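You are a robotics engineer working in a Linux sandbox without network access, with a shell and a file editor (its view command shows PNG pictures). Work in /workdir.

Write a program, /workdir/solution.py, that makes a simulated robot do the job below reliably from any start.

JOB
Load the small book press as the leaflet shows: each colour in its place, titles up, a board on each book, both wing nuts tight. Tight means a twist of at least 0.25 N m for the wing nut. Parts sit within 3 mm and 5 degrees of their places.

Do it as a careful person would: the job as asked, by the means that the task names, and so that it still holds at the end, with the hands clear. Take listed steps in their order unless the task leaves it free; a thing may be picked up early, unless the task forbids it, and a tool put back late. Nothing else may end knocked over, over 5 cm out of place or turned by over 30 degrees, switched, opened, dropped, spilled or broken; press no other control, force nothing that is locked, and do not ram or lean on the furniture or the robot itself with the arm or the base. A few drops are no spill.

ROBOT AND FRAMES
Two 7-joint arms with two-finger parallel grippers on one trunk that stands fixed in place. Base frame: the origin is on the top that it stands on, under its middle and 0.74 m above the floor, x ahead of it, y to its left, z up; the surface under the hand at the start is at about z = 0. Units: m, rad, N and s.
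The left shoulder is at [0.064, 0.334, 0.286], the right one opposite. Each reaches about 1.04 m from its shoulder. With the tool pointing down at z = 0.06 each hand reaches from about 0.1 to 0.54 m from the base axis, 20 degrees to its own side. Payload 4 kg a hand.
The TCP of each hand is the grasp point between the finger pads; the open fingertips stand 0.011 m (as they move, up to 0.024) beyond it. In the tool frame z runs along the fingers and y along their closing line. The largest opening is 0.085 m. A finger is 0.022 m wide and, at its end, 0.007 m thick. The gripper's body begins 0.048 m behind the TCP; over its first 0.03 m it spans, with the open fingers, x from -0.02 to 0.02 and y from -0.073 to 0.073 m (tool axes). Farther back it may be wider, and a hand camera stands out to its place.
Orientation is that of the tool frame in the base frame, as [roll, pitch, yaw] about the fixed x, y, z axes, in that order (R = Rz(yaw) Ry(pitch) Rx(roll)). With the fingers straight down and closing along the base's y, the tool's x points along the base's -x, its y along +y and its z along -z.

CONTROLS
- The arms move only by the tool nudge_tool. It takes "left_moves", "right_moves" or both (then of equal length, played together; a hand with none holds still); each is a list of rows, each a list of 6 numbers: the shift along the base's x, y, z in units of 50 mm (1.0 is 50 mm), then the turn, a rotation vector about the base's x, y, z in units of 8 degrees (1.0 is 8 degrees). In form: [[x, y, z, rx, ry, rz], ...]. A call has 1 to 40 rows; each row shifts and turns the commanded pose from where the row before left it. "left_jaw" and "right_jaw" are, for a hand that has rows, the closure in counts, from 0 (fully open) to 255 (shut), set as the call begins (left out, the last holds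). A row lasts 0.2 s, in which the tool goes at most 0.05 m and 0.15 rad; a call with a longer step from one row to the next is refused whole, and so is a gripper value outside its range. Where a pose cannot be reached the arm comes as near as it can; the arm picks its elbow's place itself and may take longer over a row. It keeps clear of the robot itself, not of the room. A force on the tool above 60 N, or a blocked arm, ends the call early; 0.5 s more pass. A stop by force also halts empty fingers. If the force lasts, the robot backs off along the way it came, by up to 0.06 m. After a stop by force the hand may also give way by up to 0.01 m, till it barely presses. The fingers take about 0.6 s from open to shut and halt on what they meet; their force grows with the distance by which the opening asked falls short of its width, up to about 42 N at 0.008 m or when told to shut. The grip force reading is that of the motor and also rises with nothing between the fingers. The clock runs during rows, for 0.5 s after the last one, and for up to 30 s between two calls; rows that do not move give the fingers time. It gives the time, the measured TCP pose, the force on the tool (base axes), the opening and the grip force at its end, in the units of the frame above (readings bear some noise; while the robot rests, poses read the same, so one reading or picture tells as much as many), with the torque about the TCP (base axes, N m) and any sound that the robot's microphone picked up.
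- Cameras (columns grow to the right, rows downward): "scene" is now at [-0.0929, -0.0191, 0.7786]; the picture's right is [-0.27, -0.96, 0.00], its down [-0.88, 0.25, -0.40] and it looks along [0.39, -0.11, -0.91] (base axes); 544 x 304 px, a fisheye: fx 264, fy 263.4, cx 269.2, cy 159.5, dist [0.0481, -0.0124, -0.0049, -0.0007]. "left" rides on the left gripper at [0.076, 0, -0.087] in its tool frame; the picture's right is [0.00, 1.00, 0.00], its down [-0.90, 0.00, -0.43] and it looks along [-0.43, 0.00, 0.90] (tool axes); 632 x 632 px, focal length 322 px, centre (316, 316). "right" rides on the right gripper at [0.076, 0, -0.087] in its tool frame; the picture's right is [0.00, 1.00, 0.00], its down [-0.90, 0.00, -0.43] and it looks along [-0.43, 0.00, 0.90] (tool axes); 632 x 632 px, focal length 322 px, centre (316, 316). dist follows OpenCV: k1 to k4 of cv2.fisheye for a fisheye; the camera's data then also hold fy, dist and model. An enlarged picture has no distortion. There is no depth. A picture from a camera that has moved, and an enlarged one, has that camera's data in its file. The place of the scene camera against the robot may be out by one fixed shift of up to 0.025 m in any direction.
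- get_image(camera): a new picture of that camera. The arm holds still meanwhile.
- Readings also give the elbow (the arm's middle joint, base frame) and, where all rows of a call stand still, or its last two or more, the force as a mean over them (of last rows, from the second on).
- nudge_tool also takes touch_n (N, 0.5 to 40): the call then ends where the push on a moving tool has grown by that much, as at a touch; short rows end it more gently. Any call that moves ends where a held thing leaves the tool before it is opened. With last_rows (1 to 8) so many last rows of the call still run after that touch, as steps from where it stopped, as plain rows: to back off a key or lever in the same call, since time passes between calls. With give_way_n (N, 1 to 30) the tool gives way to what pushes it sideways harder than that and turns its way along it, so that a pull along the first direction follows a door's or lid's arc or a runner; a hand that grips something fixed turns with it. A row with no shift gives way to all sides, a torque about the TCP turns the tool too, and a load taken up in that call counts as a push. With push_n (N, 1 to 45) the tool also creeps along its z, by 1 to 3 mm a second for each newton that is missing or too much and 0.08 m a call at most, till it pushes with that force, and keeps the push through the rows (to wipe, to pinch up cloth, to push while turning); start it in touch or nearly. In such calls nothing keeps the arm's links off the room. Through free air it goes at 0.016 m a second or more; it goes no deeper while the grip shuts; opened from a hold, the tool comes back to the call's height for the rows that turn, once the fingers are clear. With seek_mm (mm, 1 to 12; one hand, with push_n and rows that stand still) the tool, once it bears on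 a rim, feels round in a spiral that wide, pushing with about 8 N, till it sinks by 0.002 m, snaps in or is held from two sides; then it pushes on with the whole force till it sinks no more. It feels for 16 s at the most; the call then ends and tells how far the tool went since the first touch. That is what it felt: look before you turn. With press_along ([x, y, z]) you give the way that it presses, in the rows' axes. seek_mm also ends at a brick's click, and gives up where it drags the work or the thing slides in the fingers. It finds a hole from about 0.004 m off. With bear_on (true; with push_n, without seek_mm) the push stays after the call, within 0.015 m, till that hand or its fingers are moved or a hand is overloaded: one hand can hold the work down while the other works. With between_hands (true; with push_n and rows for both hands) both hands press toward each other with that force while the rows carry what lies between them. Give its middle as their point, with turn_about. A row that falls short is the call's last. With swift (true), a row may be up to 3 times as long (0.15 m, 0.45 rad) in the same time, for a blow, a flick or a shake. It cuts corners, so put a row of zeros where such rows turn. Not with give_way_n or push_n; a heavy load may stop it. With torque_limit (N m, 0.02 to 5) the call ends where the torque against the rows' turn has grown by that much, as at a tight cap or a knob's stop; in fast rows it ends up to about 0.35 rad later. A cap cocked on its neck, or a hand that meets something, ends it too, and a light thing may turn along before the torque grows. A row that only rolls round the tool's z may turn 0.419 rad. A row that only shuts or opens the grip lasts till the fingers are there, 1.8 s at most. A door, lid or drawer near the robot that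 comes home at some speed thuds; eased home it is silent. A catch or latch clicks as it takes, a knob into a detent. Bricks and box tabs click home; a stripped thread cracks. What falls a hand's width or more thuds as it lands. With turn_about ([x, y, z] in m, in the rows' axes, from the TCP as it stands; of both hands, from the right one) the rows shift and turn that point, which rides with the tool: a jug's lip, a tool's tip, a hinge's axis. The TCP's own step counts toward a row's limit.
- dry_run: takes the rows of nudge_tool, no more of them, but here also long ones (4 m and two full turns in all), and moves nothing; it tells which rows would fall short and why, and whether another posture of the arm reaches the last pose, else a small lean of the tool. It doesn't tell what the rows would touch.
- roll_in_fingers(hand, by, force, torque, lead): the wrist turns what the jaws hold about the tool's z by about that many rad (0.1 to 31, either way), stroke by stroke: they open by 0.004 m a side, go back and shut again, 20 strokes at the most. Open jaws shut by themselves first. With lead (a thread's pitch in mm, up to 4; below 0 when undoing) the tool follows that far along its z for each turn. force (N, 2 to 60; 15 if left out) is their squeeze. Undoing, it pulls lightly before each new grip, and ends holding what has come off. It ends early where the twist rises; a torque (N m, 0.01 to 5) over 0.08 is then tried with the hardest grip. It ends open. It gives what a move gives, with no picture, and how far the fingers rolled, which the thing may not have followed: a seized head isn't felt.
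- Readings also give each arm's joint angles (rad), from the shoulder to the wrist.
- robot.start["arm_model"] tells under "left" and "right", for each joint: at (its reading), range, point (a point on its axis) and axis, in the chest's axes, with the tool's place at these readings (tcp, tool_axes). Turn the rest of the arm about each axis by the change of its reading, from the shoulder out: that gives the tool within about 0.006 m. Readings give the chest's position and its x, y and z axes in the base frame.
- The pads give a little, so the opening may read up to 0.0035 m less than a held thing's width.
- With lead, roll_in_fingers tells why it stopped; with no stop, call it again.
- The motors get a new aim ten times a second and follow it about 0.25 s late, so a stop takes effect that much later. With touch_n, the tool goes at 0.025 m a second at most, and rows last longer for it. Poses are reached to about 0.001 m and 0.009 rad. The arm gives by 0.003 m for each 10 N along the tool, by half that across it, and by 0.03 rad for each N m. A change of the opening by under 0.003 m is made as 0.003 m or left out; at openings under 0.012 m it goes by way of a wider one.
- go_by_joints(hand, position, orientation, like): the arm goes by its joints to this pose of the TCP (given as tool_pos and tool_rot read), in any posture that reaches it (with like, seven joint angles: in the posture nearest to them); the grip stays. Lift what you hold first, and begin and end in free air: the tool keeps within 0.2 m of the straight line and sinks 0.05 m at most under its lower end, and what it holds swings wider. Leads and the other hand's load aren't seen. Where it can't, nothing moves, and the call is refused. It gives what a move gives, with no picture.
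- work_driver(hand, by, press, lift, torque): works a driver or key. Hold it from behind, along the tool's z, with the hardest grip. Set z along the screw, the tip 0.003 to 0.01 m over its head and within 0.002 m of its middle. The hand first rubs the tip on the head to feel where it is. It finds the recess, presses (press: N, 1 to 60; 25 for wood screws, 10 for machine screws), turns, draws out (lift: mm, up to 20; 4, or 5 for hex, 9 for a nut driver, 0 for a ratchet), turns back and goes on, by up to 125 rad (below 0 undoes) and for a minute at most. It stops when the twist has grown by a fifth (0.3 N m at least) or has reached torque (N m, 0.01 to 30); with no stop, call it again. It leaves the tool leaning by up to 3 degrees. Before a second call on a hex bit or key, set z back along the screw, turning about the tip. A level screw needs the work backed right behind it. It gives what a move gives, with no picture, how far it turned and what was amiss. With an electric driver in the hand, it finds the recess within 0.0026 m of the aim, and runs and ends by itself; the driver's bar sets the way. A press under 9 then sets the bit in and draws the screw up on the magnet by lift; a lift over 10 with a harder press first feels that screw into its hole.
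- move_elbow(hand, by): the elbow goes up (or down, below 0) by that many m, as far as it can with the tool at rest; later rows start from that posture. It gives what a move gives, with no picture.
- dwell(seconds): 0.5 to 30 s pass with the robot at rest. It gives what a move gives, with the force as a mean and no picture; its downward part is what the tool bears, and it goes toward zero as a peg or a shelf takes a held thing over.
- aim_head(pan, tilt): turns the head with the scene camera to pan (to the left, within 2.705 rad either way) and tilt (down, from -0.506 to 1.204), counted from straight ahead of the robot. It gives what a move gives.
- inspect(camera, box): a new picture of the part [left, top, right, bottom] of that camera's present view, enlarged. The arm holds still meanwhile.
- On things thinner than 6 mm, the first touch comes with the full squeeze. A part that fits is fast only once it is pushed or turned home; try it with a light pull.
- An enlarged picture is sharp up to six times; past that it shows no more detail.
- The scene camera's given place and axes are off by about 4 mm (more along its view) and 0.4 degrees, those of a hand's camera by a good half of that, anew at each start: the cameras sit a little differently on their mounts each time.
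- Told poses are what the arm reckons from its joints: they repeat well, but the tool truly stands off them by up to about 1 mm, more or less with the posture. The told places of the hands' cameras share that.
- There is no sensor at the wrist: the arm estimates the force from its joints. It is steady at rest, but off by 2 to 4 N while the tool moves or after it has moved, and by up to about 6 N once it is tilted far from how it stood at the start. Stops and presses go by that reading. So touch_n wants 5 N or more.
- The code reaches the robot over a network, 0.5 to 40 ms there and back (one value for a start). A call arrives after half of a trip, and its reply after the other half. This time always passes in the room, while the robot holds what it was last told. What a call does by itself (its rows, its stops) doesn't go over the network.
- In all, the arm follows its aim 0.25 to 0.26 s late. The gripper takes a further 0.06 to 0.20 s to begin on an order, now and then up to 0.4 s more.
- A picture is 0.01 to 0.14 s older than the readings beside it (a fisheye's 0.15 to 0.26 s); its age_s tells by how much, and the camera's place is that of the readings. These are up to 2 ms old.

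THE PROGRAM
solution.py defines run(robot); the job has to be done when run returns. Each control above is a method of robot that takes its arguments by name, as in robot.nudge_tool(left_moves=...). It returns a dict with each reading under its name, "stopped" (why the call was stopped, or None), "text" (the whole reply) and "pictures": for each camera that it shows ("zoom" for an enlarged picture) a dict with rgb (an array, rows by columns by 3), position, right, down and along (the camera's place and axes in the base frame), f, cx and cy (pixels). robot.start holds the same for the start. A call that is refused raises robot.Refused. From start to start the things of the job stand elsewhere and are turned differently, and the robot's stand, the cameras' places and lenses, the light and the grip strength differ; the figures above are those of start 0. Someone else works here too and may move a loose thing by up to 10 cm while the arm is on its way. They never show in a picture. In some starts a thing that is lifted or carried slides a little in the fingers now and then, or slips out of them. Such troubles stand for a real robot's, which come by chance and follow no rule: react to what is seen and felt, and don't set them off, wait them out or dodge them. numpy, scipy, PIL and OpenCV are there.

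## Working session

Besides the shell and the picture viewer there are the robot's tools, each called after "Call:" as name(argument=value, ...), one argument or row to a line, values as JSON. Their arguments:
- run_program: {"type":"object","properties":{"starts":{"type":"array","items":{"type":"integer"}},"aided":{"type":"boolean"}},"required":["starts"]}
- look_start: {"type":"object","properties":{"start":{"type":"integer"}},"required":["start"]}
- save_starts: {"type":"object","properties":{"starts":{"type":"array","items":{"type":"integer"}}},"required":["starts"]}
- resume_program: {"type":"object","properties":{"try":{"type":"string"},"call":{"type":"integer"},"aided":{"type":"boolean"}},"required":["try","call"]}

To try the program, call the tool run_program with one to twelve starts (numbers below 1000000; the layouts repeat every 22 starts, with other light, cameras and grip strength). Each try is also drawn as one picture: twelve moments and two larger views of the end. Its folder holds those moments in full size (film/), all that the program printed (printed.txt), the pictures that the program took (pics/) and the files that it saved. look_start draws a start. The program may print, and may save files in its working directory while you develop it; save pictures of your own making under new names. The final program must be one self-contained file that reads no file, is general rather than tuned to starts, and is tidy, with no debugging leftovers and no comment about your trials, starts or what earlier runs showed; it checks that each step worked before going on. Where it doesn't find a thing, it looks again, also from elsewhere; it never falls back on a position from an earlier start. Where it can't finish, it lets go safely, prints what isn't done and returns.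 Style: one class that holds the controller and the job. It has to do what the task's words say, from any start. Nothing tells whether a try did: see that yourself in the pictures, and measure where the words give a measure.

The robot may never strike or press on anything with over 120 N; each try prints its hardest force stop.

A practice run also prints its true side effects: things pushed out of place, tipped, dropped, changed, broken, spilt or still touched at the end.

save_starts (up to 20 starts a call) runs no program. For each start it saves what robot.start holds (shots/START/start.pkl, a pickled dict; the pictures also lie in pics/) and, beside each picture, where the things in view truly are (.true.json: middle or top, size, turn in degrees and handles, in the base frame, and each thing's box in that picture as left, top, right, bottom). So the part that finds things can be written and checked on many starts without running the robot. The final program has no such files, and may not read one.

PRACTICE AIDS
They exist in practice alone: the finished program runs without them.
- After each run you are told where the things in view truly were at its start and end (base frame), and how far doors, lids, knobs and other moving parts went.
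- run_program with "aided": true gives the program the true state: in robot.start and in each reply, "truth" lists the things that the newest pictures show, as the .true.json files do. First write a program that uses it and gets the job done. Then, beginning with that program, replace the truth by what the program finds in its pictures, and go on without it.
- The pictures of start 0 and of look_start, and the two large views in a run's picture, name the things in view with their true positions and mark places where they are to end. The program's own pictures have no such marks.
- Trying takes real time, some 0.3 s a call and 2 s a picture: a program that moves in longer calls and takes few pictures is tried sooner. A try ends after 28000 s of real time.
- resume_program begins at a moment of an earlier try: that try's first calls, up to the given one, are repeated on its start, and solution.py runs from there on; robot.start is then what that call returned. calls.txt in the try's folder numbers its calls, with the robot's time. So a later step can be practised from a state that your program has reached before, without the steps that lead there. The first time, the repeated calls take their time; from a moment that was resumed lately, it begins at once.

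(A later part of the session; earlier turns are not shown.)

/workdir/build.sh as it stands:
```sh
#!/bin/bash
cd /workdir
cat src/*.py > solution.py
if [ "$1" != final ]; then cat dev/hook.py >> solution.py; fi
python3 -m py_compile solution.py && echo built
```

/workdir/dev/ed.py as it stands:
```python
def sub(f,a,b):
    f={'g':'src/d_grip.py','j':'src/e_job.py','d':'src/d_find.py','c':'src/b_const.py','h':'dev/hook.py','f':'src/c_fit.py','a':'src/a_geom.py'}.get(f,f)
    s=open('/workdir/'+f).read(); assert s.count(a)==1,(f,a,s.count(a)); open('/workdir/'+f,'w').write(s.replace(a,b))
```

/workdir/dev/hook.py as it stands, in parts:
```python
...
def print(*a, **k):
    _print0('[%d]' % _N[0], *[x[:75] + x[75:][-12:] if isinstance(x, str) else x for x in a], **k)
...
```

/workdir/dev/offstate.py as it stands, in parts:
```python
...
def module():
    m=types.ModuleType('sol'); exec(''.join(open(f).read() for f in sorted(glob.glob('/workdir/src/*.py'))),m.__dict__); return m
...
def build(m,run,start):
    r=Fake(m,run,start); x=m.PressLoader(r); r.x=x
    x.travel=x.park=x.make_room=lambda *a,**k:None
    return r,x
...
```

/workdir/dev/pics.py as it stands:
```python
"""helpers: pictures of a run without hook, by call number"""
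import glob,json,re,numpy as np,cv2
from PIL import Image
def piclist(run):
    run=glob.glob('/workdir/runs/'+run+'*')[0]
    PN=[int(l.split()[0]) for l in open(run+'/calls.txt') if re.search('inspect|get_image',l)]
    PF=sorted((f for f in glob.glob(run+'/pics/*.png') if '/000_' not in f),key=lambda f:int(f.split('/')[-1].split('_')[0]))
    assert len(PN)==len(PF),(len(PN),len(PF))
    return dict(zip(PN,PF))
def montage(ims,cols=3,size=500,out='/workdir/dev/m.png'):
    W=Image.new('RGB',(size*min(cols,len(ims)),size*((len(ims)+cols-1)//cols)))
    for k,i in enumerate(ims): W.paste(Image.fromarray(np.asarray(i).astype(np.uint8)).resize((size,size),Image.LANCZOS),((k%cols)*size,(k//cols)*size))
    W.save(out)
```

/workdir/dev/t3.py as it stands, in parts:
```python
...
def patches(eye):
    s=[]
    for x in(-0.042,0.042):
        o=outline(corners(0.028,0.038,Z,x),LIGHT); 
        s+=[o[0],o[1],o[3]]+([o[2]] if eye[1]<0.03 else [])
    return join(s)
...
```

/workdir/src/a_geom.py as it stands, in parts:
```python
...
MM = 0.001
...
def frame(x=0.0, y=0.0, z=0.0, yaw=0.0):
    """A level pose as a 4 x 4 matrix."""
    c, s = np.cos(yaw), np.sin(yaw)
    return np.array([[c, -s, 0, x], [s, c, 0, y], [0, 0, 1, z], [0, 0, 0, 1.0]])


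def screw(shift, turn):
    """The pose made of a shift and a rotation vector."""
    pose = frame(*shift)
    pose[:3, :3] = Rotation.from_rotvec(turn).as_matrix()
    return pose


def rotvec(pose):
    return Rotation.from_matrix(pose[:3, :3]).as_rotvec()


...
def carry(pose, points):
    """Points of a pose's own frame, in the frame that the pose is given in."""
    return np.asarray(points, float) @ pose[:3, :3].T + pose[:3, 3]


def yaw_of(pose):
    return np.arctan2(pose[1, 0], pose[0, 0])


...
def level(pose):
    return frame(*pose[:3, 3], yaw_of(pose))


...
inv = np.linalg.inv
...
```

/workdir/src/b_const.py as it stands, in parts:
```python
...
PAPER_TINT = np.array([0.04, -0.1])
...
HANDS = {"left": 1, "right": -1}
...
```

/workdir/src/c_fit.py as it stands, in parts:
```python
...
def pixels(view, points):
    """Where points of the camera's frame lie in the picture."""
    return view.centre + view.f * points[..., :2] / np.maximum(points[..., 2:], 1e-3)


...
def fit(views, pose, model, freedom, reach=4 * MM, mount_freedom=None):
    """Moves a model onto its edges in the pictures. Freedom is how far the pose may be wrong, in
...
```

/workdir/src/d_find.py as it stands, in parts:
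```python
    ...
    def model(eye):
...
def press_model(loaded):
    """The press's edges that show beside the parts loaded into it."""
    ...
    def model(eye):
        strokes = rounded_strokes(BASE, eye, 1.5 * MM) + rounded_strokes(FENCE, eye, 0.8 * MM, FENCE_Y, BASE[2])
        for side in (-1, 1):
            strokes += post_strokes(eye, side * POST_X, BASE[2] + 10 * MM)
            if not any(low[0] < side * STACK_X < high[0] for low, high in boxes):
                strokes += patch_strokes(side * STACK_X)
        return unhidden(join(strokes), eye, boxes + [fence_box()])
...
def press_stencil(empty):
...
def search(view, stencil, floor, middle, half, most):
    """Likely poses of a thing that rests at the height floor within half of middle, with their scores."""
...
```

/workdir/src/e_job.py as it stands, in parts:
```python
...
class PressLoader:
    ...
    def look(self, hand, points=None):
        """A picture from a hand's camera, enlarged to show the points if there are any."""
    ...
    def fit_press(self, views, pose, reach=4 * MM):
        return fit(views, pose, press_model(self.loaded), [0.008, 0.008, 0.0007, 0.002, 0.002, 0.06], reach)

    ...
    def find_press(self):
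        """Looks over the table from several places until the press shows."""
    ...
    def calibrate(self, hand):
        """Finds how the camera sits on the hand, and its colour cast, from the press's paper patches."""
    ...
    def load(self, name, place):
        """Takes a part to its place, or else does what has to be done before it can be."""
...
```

```bash
cd /workdir && cat > dev/t159.py <<'E'
import sys,time; sys.path.insert(0,'/workdir/dev')
from offstate import *
np.set_printoptions(precision=4,suppress=True,linewidth=200)
m=module(); ims=[]
for st in (159,165):
    r,x=build(m,'076_start%d'%st,st)
    v=x.look('left')
    for score,pose in m.search(v,m.press_stencil(True),0.0,[0.35,0.05],[0.2,0.3],3):
        f=x.fit_press([v],pose,6*m.MM)
        print(st,round(score,2),pose[:3,3],round(m.yaw_of(pose)/m.DEG),'->',f.pose[:3,3],round(m.yaw_of(f.pose)/m.DEG,1),round(f.support,2),round(f.strength,2))
    r.queue=sorted(r.P); x.find_press(); print(x.press['left'][:3,3])
    def draw(v,pose,model):
        im=v.image.astype(np.uint8).copy(); tc=m.inv(v.camera)@pose
        for u in m.pixels(v,m.carry(tc,model(m.inv(tc)[:3,3])[:,:3])): cv2.circle(im,(int(u[0]),int(u[1])),1,(255,0,255),-1)
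        return im
    ims.append(draw(v,x.press['left'],m.press_model([])))
    vs=[x.look('left',np.zeros((1,3))+x.press['left'][:3,3]) for k in range(4)]
    pre=[draw(v,x.press['left'],m.patches_model) for v in vs]
    f=m.fit(vs,x.press['left'],m.patches_model,[0.01, 0.01, 0.001, 0.002, 0.002, 0.1], 6 * m.MM,mount_freedom=[0.002] * 3 + [0.003] * 3)
    print(f.support,f.pose[:3,3],m.yaw_of(f.pose)/m.DEG,f.mend[:3,3],m.rotvec(f.mend))
    ims+=[pre[0],draw(vs[0],f.pose,m.patches_model),draw(vs[2],f.pose,m.patches_model)]
montage(ims,4,500)
E
python3 dev/t159.py
```

```text
159 0.67 [ 0.3525 -0.13    0.    ] 177 -> [ 0.3515 -0.1313 -0.0006] 176.5 0.92 0.91
159 0.24 [ 0.345 -0.205  0.   ] -3 -> [ 0.3455 -0.2067  0.    ] -3.6 0.39 0.28
159 0.19 [0.175  0.1125 0.    ] 84 -> [0.1739 0.1121 0.    ] 83.6 0.31 0.23
[ 0.3515 -0.1313  0.    ]
0.4406392694063927 [ 0.3544 -0.1319 -0.0006] 176.08394738729032 [ 0.0004 -0.0001 -0.0026] [ 0.0018 -0.0001 -0.0001]
165 0.52 [ 0.335  -0.1275  0.    ] 27 -> [ 0.3355 -0.1288  0.0002] 27.6 0.9 0.9
165 0.3 [ 0.295 -0.05   0.   ] -147 -> [ 0.295  -0.0496 -0.    ] -148.1 0.42 0.32
165 0.23 [0.285  0.2525 0.    ] -3 -> [ 0.2853  0.2524 -0.    ] -3.5 0.31 0.27
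[ 0.3355 -0.1288  0.    ]
0.46965098634294383 [ 0.3375 -0.1281  0.0002] 27.471633999784974 [0.0001 0.0004 0.0013] [0.001  0.0001 0.    ]
```

View /workdir/dev/m.png

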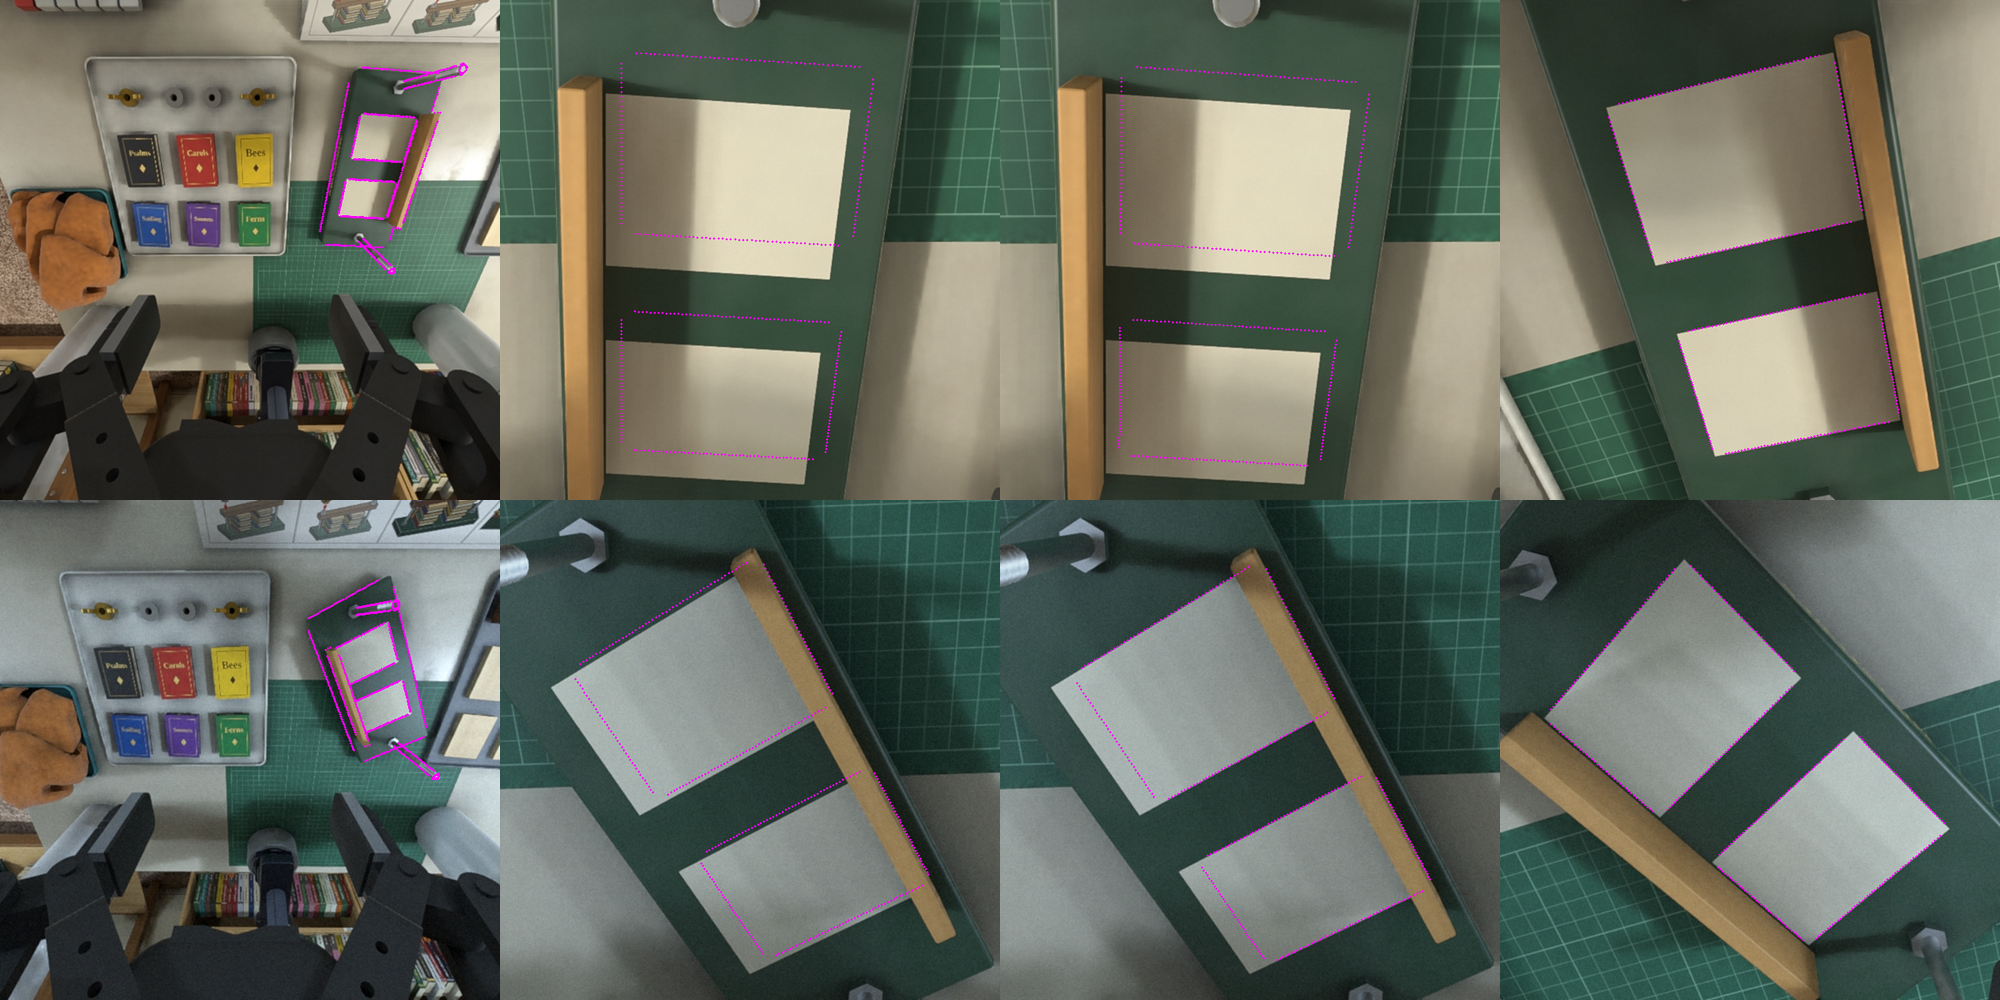

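```bash
cd /workdir && cat > dev/t159.py <<'E'
import sys,time; sys.path.insert(0,'/workdir/dev')
from offstate import *
np.set_printoptions(precision=4,suppress=True,linewidth=200)
m=module(); ims=[]
for st in (159,165):
  for reach in (6,9,12,15,20,25):
    r,x=build(m,'076_start%d'%st,st)
    x.find_press()
    vs=[x.look('left',np.zeros((1,3))+x.press['left'][:3,3]) for k in range(4)]
    f=m.fit(vs,x.press['left'],m.patches_model,[0.01, 0.01, 0.001, 0.002, 0.002, 0.1], reach * m.MM,mount_freedom=[0.002] * 3 + [0.003] * 3)
    print(st,reach,round(f.support,2),f.pose[:3,3],round(m.yaw_of(f.pose)/m.DEG,1),f.mend[:3,3]*1e3,m.rotvec(f.mend)/m.DEG)
E
python3 dev/t159.py
python3 - <<'E'
import glob,pickle,numpy as np
from scipy.spatial.transform import Rotation as R
np.set_printoptions(precision=2,suppress=True,linewidth=200)
M={}
for f in sorted(glob.glob('/workdir/runs/0[5-7]*/log.pkl')):
    try:
        D=pickle.load(open(f,'rb')); ks=[k for k in D['snap'] if not isinstance(k,tuple)]
        s=pickle.loads(D['snap'][ks[0]])
        for h in s['mend']: M[f.split('_')[-1].split('/')[0],h]=np.r_[s['mend'][h][:3,3]*1e3,R.from_matrix(s['mend'][h][:3,:3]).as_rotvec()*57.3]
    except Exception as e: pass
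A=np.array(list(M.values())); print(len(A),A.mean(0),A.std(0),np.abs(A).max(0))
print(np.sort(np.linalg.norm(A[:,:3],axis=1))[-12:])
E
```

```text
159 6 0.44 [ 0.3544 -0.1319 -0.0006] 176.1 [ 0.407  -0.0608 -2.6052] [ 0.1004 -0.0035 -0.0069]
159 9 1.0 [ 0.3579 -0.1353 -0.0007] 176.1 [ 2.4307 -3.2849 -4.3357] [ 0.2656  0.0474 -0.0282]
159 12 1.0 [ 0.3579 -0.1353 -0.0007] 176.1 [ 2.4295 -3.2849 -4.3357] [ 0.2656  0.0476 -0.0281]
159 15 1.0 [ 0.3579 -0.1353 -0.0007] 176.1 [ 2.4307 -3.2851 -4.3357] [ 0.2656  0.0474 -0.0282]
159 20 1.0 [ 0.3579 -0.1353 -0.0007] 176.1 [ 2.4292 -3.2849 -4.3357] [ 0.2656  0.0477 -0.0281]
159 25 1.0 [ 0.3579 -0.1353 -0.0007] 176.1 [ 2.4307 -3.2853 -4.3357] [ 0.2655  0.0474 -0.0282]
165 6 0.47 [ 0.3375 -0.1281  0.0002] 27.5 [0.1415 0.3835 1.2596] [0.0557 0.0038 0.0001]
165 9 1.0 [ 0.3391 -0.1324  0.0003] 27.5 [ 3.3952 -1.6033  0.111 ] [ 0.1765  0.0869 -0.0153]
165 12 1.0 [ 0.3391 -0.1324  0.0003] 27.5 [ 3.3945 -1.6027  0.1108] [ 0.1766  0.0871 -0.0152]
165 15 1.0 [ 0.3391 -0.1324  0.0003] 27.5 [ 3.3953 -1.6029  0.1109] [ 0.1765  0.0869 -0.0153]
165 20 1.0 [ 0.3391 -0.1324  0.0003] 27.5 [ 3.3943 -1.6025  0.1109] [ 0.1766  0.0871 -0.0152]
165 25 1.0 [ 0.3391 -0.1324  0.0003] 27.5 [ 3.3949 -1.6032  0.1111] [ 0.1765  0.087  -0.0153]
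138 [-0.03 -0.22  0.12  0.01  0.01  0.  ] [1.41 1.32 2.36 0.07 0.07 0.02] [3.75 3.18 6.51 0.22 0.18 0.06]
[4.65 4.67 4.8  4.88 5.06 5.07 5.28 5.3  5.35 5.55 6.57 6.74]
```

```bash
cd /workdir && cat > dev/tcal.py <<'E'
import os
os.environ['OMP_NUM_THREADS']='1'; os.environ['OPENBLAS_NUM_THREADS']='1'
import sys,time; sys.path.insert(0,'/workdir/dev')
from offstate import *
from multiprocessing import Pool
np.set_printoptions(precision=2,suppress=True,linewidth=200)
m=module(); m.cv2.setNumThreads(1)
def one(run):
    try:
        r,x=build(m,run,159)
        x.find_press()
    except Exception as e: return run,None
    out=[]; rng=np.random.default_rng(int(run.split('start')[1]))
    press=x.press['left']
    for hand in ('left','right'):
        q=list(r.queue[:4]); rest=list(r.queue[4:])
        if not all('zoom' in r.P[n] for n in q): break
        ref=None
        for reach,extra in ((20,0),(6,0),(15,1),(20,1),(25,1),(15,2),(20,2),(25,2)):
            if reach==15:
                d=rng.normal(size=3); d[2]*=0.5; err=m.screw(d/np.linalg.norm(d)*0.004*extra,rng.normal(size=3)*0.002*extra)
                off=m.frame(*rng.normal(size=2)*0.003*extra)
            if not extra: err=off=np.eye(4)
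            r.queue=list(q); x.mend[hand]=err
            vs=[x.look(hand,np.zeros((1,3))+press[:3,3]) for k in range(4)]
            f=m.fit(vs,off@press,m.patches_model,[0.01, 0.01, 0.001, 0.002, 0.002, 0.1], reach * m.MM,mount_freedom=[0.002] * 3 + [0.003] * 3)
            if ref is None: ref=f
            out.append((hand,reach,extra,f.support,np.linalg.norm((f.pose-ref.pose)[:2,3])*1e3))
        r.queue=rest; press=m.level(ref.pose)
    return run,out
runs=[os.path.basename(p) for p in sorted(glob.glob('/workdir/runs/0[67]*'))]
runs=[r for r in runs if os.path.exists('/workdir/runs/%s/pics/005_left.png'%r)]
runs=list({r.split('start')[1]:r for r in runs}.values())
with Pool(os.cpu_count()) as p: R=p.map(one,runs)
import collections
T=collections.defaultdict(list)
for run,o in R:
    if o is None: print('skip',run); continue
    for h,reach,extra,s,d in o: T[reach,extra].append((s,d))
for k,v in T.items():
    v=np.array(v); print(k,len(v),'fail',(v[:,0]<0.6).sum(),'low',(v[:,0]<0.9).sum(),'minsup %.2f'%v[:,0].min(),'dev ok max %.2f'%v[v[:,0]>0.6,1].max(), np.sort(v[v[:,0]>0.6,0])[:5])
E
nproc; time python3 dev/tcal.py
```

```text
2
(20, 0) 118 fail 0 low 17 minsup 0.73 dev ok max 0.00 [0.73 0.76 0.8  0.8  0.82]
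(6, 0) 118 fail 2 low 19 minsup 0.44 dev ok max 0.15 [0.73 0.76 0.78 0.8  0.8 ]
(15, 1) 118 fail 0 low 16 minsup 0.72 dev ok max 0.41 [0.72 0.76 0.81 0.81 0.82]
(20, 1) 118 fail 0 low 16 minsup 0.73 dev ok max 0.45 [0.73 0.76 0.76 0.8  0.81]
(25, 1) 118 fail 0 low 16 minsup 0.72 dev ok max 0.41 [0.72 0.76 0.81 0.81 0.82]
(15, 2) 118 fail 46 low 61 minsup 0.15 dev ok max 15.34 [0.62 0.63 0.73 0.73 0.76]
(20, 2) 118 fail 36 low 52 minsup 0.16 dev ok max 15.35 [0.62 0.73 0.73 0.76 0.79]
(25, 2) 118 fail 29 low 45 minsup 0.17 dev ok max 0.28 [0.73 0.73 0.76 0.79 0.81]
real	1m57.267s
user	3m34.194s
sys	0m4.366s
```

```bash
cd /workdir && python3 - <<'E'
import sys; sys.path.insert(0,'dev')
from ed import sub
sub('j','''    def calibrate(self, hand):
        """Finds how the camera sits on the hand, and its colour cast, from the press's paper patches."""
        press = self.press[hand]
''','''    def calibrate(self, hand, press):
        """Finds how the camera sits on the hand, and its colour cast, from the paper patches of a press
        whose pose is roughly known. Tells that pose as this arm reckons it."""
''')
sub('j','''[0.01, 0.01, 0.001, 0.002, 0.002, 0.1], 6 * MM,
''','''[0.01, 0.01, 0.001, 0.002, 0.002, 0.1], 25 * MM,
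''')
sub('j','''        self.press[hand] = level(found.pose)
        paper''','''        paper''')
sub('j','''        self.cast[hand] = (self.cast[hand] + np.median(tints, 0) - PAPER_TINT).astype(np.float32)
''','''        self.cast[hand] = (self.cast[hand] + np.median(tints, 0) - PAPER_TINT).astype(np.float32)
        return level(found.pose)
''')
sub('j','''        for hand in HANDS:
            self.calibrate(hand)
''','''        self.press["left"] = self.calibrate("left", self.press["left"])
        self.press["right"] = self.calibrate("right", self.press["left"])
''')
E
./build.sh final; cat runs/076_start160/printed.txt; grep -n "" runs/076_start160/calls.txt | sed -n 1,3p; ls runs/076_start160 runs/076_start160/film
```

```text
built
Setback: the yellow is not where it was seen.
Setback: the left hand did not get to its aim (stopped in row 6 (left hand): the held thing left the tool; the commanded pose is now the measured one).
Setback: the left hand did not get to its aim (out of reach).
Setback: the right hand did not get to its aim (stopped in row 4 (right hand): the held thing left the tool; the commanded pose is now the measured one).
The press is loaded and both wing nuts are tight.
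1:1 6.5 s nudge_tool
2:2 13.1 s nudge_tool
3:3 13.1 s get_image
runs/076_start160:
calls.txt
film
film.png
pics
printed.txt
solution.py

runs/076_start160/film:
00_0s.png
01_43s.png
02_104s.png
03_157s.png
04_229s.png
05_382s.png
06_538s.png
07_844s.png
08_988s.png
09_1158s.png
10_1426s.png
11_1598s.png
```

Call:
run_program(
  starts=[159,165],
)

```text
start 159: the program ran to its end; ended at 1294 s after 694 calls; force stops 0; side effects: none; picture: runs/078_start159/film.png
truly, at the start (base frame, m): small book press middle [0.357, -0.136, 0.066], turned 176.0 degrees; miniature book middle [0.37, 0.12, 0.011], turned -88.0 degrees; pressing board middle [0.269, -0.375, 0.009], turned -92.0 degrees; miniature book middle [0.272, 0.202, 0.011], turned -93.0 degrees; pressing board middle [0.268, -0.457, 0.009], turned -89.0 degrees; miniature book middle [0.272, 0.038, 0.011], turned -89.0 degrees; pressing board middle [0.268, -0.539, 0.009], turned -87.0 degrees; miniature book middle [0.37, 0.038, 0.011], turned -88.0 degrees; pressing board middle [0.367, -0.375, 0.009], turned -92.0 degrees; miniature book middle [0.272, 0.12, 0.011], turned -93.0 degrees; pressing board middle [0.366, -0.457, 0.009], turned -89.0 degrees; miniature book middle [0.37, 0.202, 0.011], turned -89.0 degrees; pressing board middle [0.366, -0.539, 0.009], turned -87.0 degrees; press beam middle [0.449, -0.458, 0.013], turned -90.0 degrees; steel collar middle [0.45, 0.145, 0.009], turned -90.0 degrees; steel collar middle [0.45, 0.095, 0.009], turned -90.0 degrees
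truly, at the end (base frame, m): small book press middle [0.357, -0.136, 0.066], turned 176.0 degrees; miniature book middle [0.399, -0.138, 0.029], turned 176.0 degrees; pressing board middle [0.4, -0.138, 0.063], turned -4.0 degrees; pressing board middle [0.315, -0.133, 0.04], turned -4.0 degrees; miniature book middle [0.4, -0.138, 0.052], turned 176.0 degrees; pressing board middle [0.316, -0.132, 0.086], turned -4.0 degrees; miniature book middle [0.317, -0.132, 0.052], turned 176.0 degrees; pressing board middle [0.316, -0.133, 0.063], turned -4.0 degrees; miniature book middle [0.4, -0.139, 0.075], turned 176.0 degrees; pressing board middle [0.4, -0.138, 0.04], turned -4.0 degrees; miniature book middle [0.317, -0.133, 0.075], turned 176.0 degrees; pressing board middle [0.4, -0.138, 0.086], turned -4.0 degrees; press beam middle [0.356, -0.137, 0.1], turned -4.0 degrees; steel collar middle [0.459, -0.144, 0.113], turned -124.0 degrees; steel collar middle [0.256, -0.129, 0.113], turned -124.0 degrees; wing nut middle [0.255, -0.128, 0.13], turned -56.0 degrees
Setback: the board is not where it was seen.
The press is loaded and both wing nuts are tight.

start 165: the program ran to its end; ended at 1483 s after 765 calls; force stops 0; side effects: none; picture: runs/078_start165/film.png
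truly, at the start (base frame, m): small book press middle [0.339, -0.132, 0.066], turned 28.0 degrees; miniature book middle [0.349, 0.156, 0.011], turned -87.0 degrees; pressing board middle [0.253, -0.31, 0.009], turned -95.0 degrees; miniature book middle [0.25, 0.237, 0.011], turned -92.0 degrees; pressing board middle [0.249, -0.392, 0.009], turned -92.0 degrees; miniature book middle [0.252, 0.073, 0.011], turned -88.0 degrees; pressing board middle [0.245, -0.474, 0.009], turned -90.0 degrees; miniature book middle [0.35, 0.074, 0.011], turned -87.0 degrees; pressing board middle [0.351, -0.315, 0.009], turned -95.0 degrees; miniature book middle [0.251, 0.155, 0.011], turned -92.0 degrees; pressing board middle [0.347, -0.397, 0.009], turned -92.0 degrees; miniature book middle [0.348, 0.238, 0.011], turned -88.0 degrees; pressing board middle [0.343, -0.479, 0.009], turned -90.0 degrees; press beam middle [0.43, -0.401, 0.013], turned -93.0 degrees; steel collar middle [0.429, 0.182, 0.009], turned -89.0 degrees; steel collar middle [0.429, 0.132, 0.009], turned -89.0 degrees
truly, at the end (base frame, m): small book press middle [0.339, -0.132, 0.066], turned 27.0 degrees; miniature book middle [0.302, -0.151, 0.029], turned 28.0 degrees; pressing board middle [0.375, -0.112, 0.086], turned 27.0 degrees; miniature book middle [0.376, -0.112, 0.029], turned 28.0 degrees; pressing board middle [0.301, -0.151, 0.086], turned 28.0 degrees; miniature book middle [0.3, -0.151, 0.052], turned 28.0 degrees; pressing board middle [0.301, -0.153, 0.04], turned 28.0 degrees; miniature book middle [0.376, -0.113, 0.052], turned 28.0 degrees; pressing board middle [0.301, -0.151, 0.063], turned 28.0 degrees; miniature book middle [0.301, -0.152, 0.075], turned 28.0 degrees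; pressing board middle [0.375, -0.113, 0.063], turned 28.0 degrees; miniature book middle [0.376, -0.113, 0.075], turned 28.0 degrees; pressing board middle [0.375, -0.112, 0.04], turned 28.0 degrees; press beam middle [0.34, -0.132, 0.1], turned 27.0 degrees; steel collar middle [0.43, -0.085, 0.113], turned -108.0 degrees; steel collar middle [0.248, -0.179, 0.113], turned 61.0 degrees
Setback: the green is not where it was seen.
Setback: the left hand was stopped on its way down.
Setback: the left hand did not get to its aim (stopped in row 8 (left hand): the held thing left the tool; the commanded pose is now the measured one).
Setback: the nut is not where it was seen.
The press is loaded and both wing nuts are tight.
```

```bash
cd /workdir && md5sum solution.py && cat src/*.py | md5sum && cp solution.py old/final_c.py && grep -n "calibrate" solution.py && ls runs | tail -4 && ls runs/078_start165/pics | wc -l && python3 - <<'E'
import sys; sys.path.insert(0,'dev')
from pics import *
P=piclist('078_start165')
L=[l.split() for l in open('runs/078_start165/calls.txt')]
s=''
for l in L[:260]:
    s+={'nudge_tool':'.','inspect':'I','get_image':'G','dry_run':'d','go_by_joints':'J'}[l[3]]
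    if int(l[0])%50==0: s+='|%s\n'%l[0]
print(s)
E
```

```text
8cbc60458379438b7109129c40c6bc1a  solution.py
8cbc60458379438b7109129c40c6bc1a  -
1214:    def calibrate(self, hand, press):
1773:        self.press["left"] = self.calibrate("left", self.press["left"])
1774:        self.press["right"] = self.calibrate("right", self.press["left"])
076_start166
076_start167
078_start159
078_start165
318
..G..I.I.I.I.J.I.I.I.I.GGIIIIIIIIIIIIIIIIId...I..I|50
..G..I.....Id...I..I..G..I.......I.d...I..I..G..I.|100
....Id...I..I..G..I.....I.Jd...I...I.I.I.I.I.I.I.I|150
.I.Id...I..I..G..I.....Id...I..I..G..I.....I.Jd...|200
I..I..G..I.....Id...I..I..G..I.....I.d...I..I..G..|250
....I.I.I.
```

View /workdir/runs/078_start165/film.png

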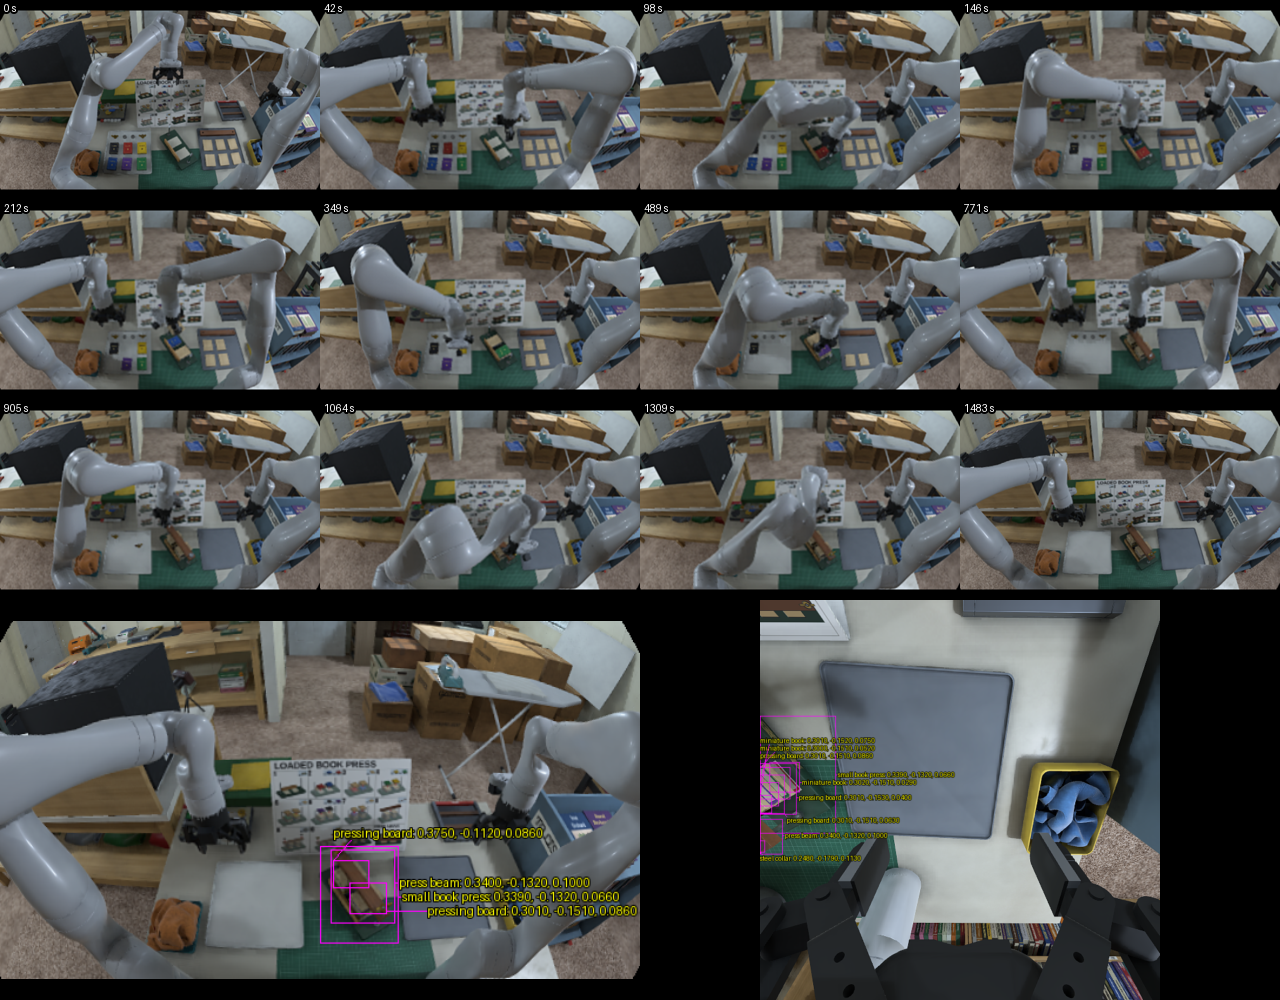

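```bash
cd /workdir && python3 - <<'E'
import sys; sys.path.insert(0,'dev')
from pics import *
for run in ('078_start165','076_start160','076_start167'):
    L=[l.split() for l in open('runs/%s/calls.txt'%run)]
    s=''
    for l in L[:620]:
        c={'nudge_tool':'.','inspect':'I','get_image':'G','dry_run':'d','go_by_joints':'J'}[l[3]]
        if c=='d': s+='\n%s '%l[0]
        s+=c
    print(run,s[s.index('\n'):])
E
```

```text
078_start165 
43 d...I..I..G..I.....I
63 d...I..I..G..I.......I.
86 d...I..I..G..I.....I
106 d...I..I..G..I.....I.J
128 d...I...I.I.I.I.I.I.I.I.I.I
155 d...I..I..G..I.....I
175 d...I..I..G..I.....I.J
197 d...I..I..G..I.....I
217 d...I..I..G..I.....I.
238 d...I..I..G......I.I.I.I.I..I.I.I.I.J
275 d...I..I..G..I.....I.
296 d...I..I..G..I.....I.
317 d...I..I..G..I.....I
337 d...I..I..G..I.....I
357 d...I..I....GI......................I.
395 d...I..I.....I.I.I.I.I.I.I.I
423 d...I..I....I.......I
444 d...I..I....I.......I
465 d...I...I.I.I.I.I.I.I.I
488 d...I..I....I..............................................
547 d...I..I....I.........................................................I...
076_start160 
43 d...I..I..G..I.....I
63 d...I..I..G..I.....I.
84 d...I..I..G..I.....I
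104 d...I..I..G..I.....I.
125 d...I..I..G..I.....I
145 d...I..I...I.I.I.I.I.I.I.I.I.I
175 d...I..I.....I.I.I.I.I.I.I.I.I.I
207 d...I..I...........JGGI
230 d...I..I..G..I.....I.
251 d...I..I..G..I.......I
273 d...I..I..G..I.....I.
294 d...I..I..G..I.......I
316 d...I..I..G..I.....I.I.I.I.J
344 d...I..I..G..I.....I
364 d...I..I.....I.I.I.I.I.I.I.I.I.I.I.I.I.I.I.I.
409 d...I..I..G..I.....I.
430 d...I..I..G..I.......I
452 d...I..I....GI......................I.
490 d...I..I....I..........I
514 d...I..I....I.........I
537 d...I..I....I...................................................
601 d...I..I....I.......
076_start167 
46 d...I..I..G..I.......I
68 d...I..I..G..I.......I.
91 d...I..I..G..I.......I
113 d...I..I..G..I.....I.
134 d...I..I..G..I.....I
154 d...I..I..G..I.....I.
175 d...I..I..G..I.....I
195 d...I..I..G..I.....I.
216 d...I..I..G..I.....I
236 d...I..I..G..I.....I.
257 d...I..I..G..I.....I
277 d...I..I..G..I.....I
297 d...I..I....GI..............I.I.I.I.I.I.I.I.I.I.I.I.I
350 d...I..I....GI......................I.
388 d...I..I....I.......I
409 d...I..I....I............I
435 d...I..I....I..............................................
494 d...I..I....I.................................................J.I..................................I...........................
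```

```bash
cd /workdir && sed -n 248,256p runs/078_start165/calls.txt; sed -n 207,229p runs/076_start160/calls.txt; python3 - <<'E'
import sys; sys.path.insert(0,'dev')
from pics import *
def get(run,ns):
    P=piclist(run); return [np.array(Image.open(P[n]).convert('RGB')) for n in ns]
print([n for n in piclist('076_start160') if 175<n<240],[n for n in piclist('076_start167') if 297<n<350],[n for n in piclist('078_start165') if 238<n<275])
montage(get('078_start165',[248,255,257])+get('076_start160',[211,214,227])+get('076_start167',[309,310,325]),3,450)
E
```

```text
248 483.6 s get_image
249 484.7 s nudge_tool
250 488.8 s nudge_tool
251 490.1 s nudge_tool
252 491.7 s nudge_tool
253 495.2 s nudge_tool
254 499.0 s nudge_tool
255 499.0 s inspect
256 504.0 s nudge_tool
207 425.3 s dry_run
208 429.4 s nudge_tool
209 430.4 s nudge_tool
210 434.1 s nudge_tool
211 434.1 s inspect
212 435.1 s nudge_tool
213 439.4 s nudge_tool
214 439.4 s inspect
215 440.8 s nudge_tool
216 445.5 s nudge_tool
217 446.4 s nudge_tool
218 453.5 s nudge_tool
219 459.6 s nudge_tool
220 461.1 s nudge_tool
221 462.8 s nudge_tool
222 464.0 s nudge_tool
223 465.5 s nudge_tool
224 475.7 s nudge_tool
225 480.4 s nudge_tool
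226 491.3 s go_by_joints
227 491.3 s get_image
228 491.4 s get_image
229 491.5 s inspect
[179, 182, 188, 190, 192, 194, 196, 198, 200, 202, 204, 206, 211, 214, 227, 228, 229, 234, 237] [301, 304, 309, 310, 325, 327, 329, 331, 333, 335, 337, 339, 341, 343, 345, 347, 349] [242, 245, 248, 255, 257, 259, 261, 263, 266, 268, 270, 272]
```

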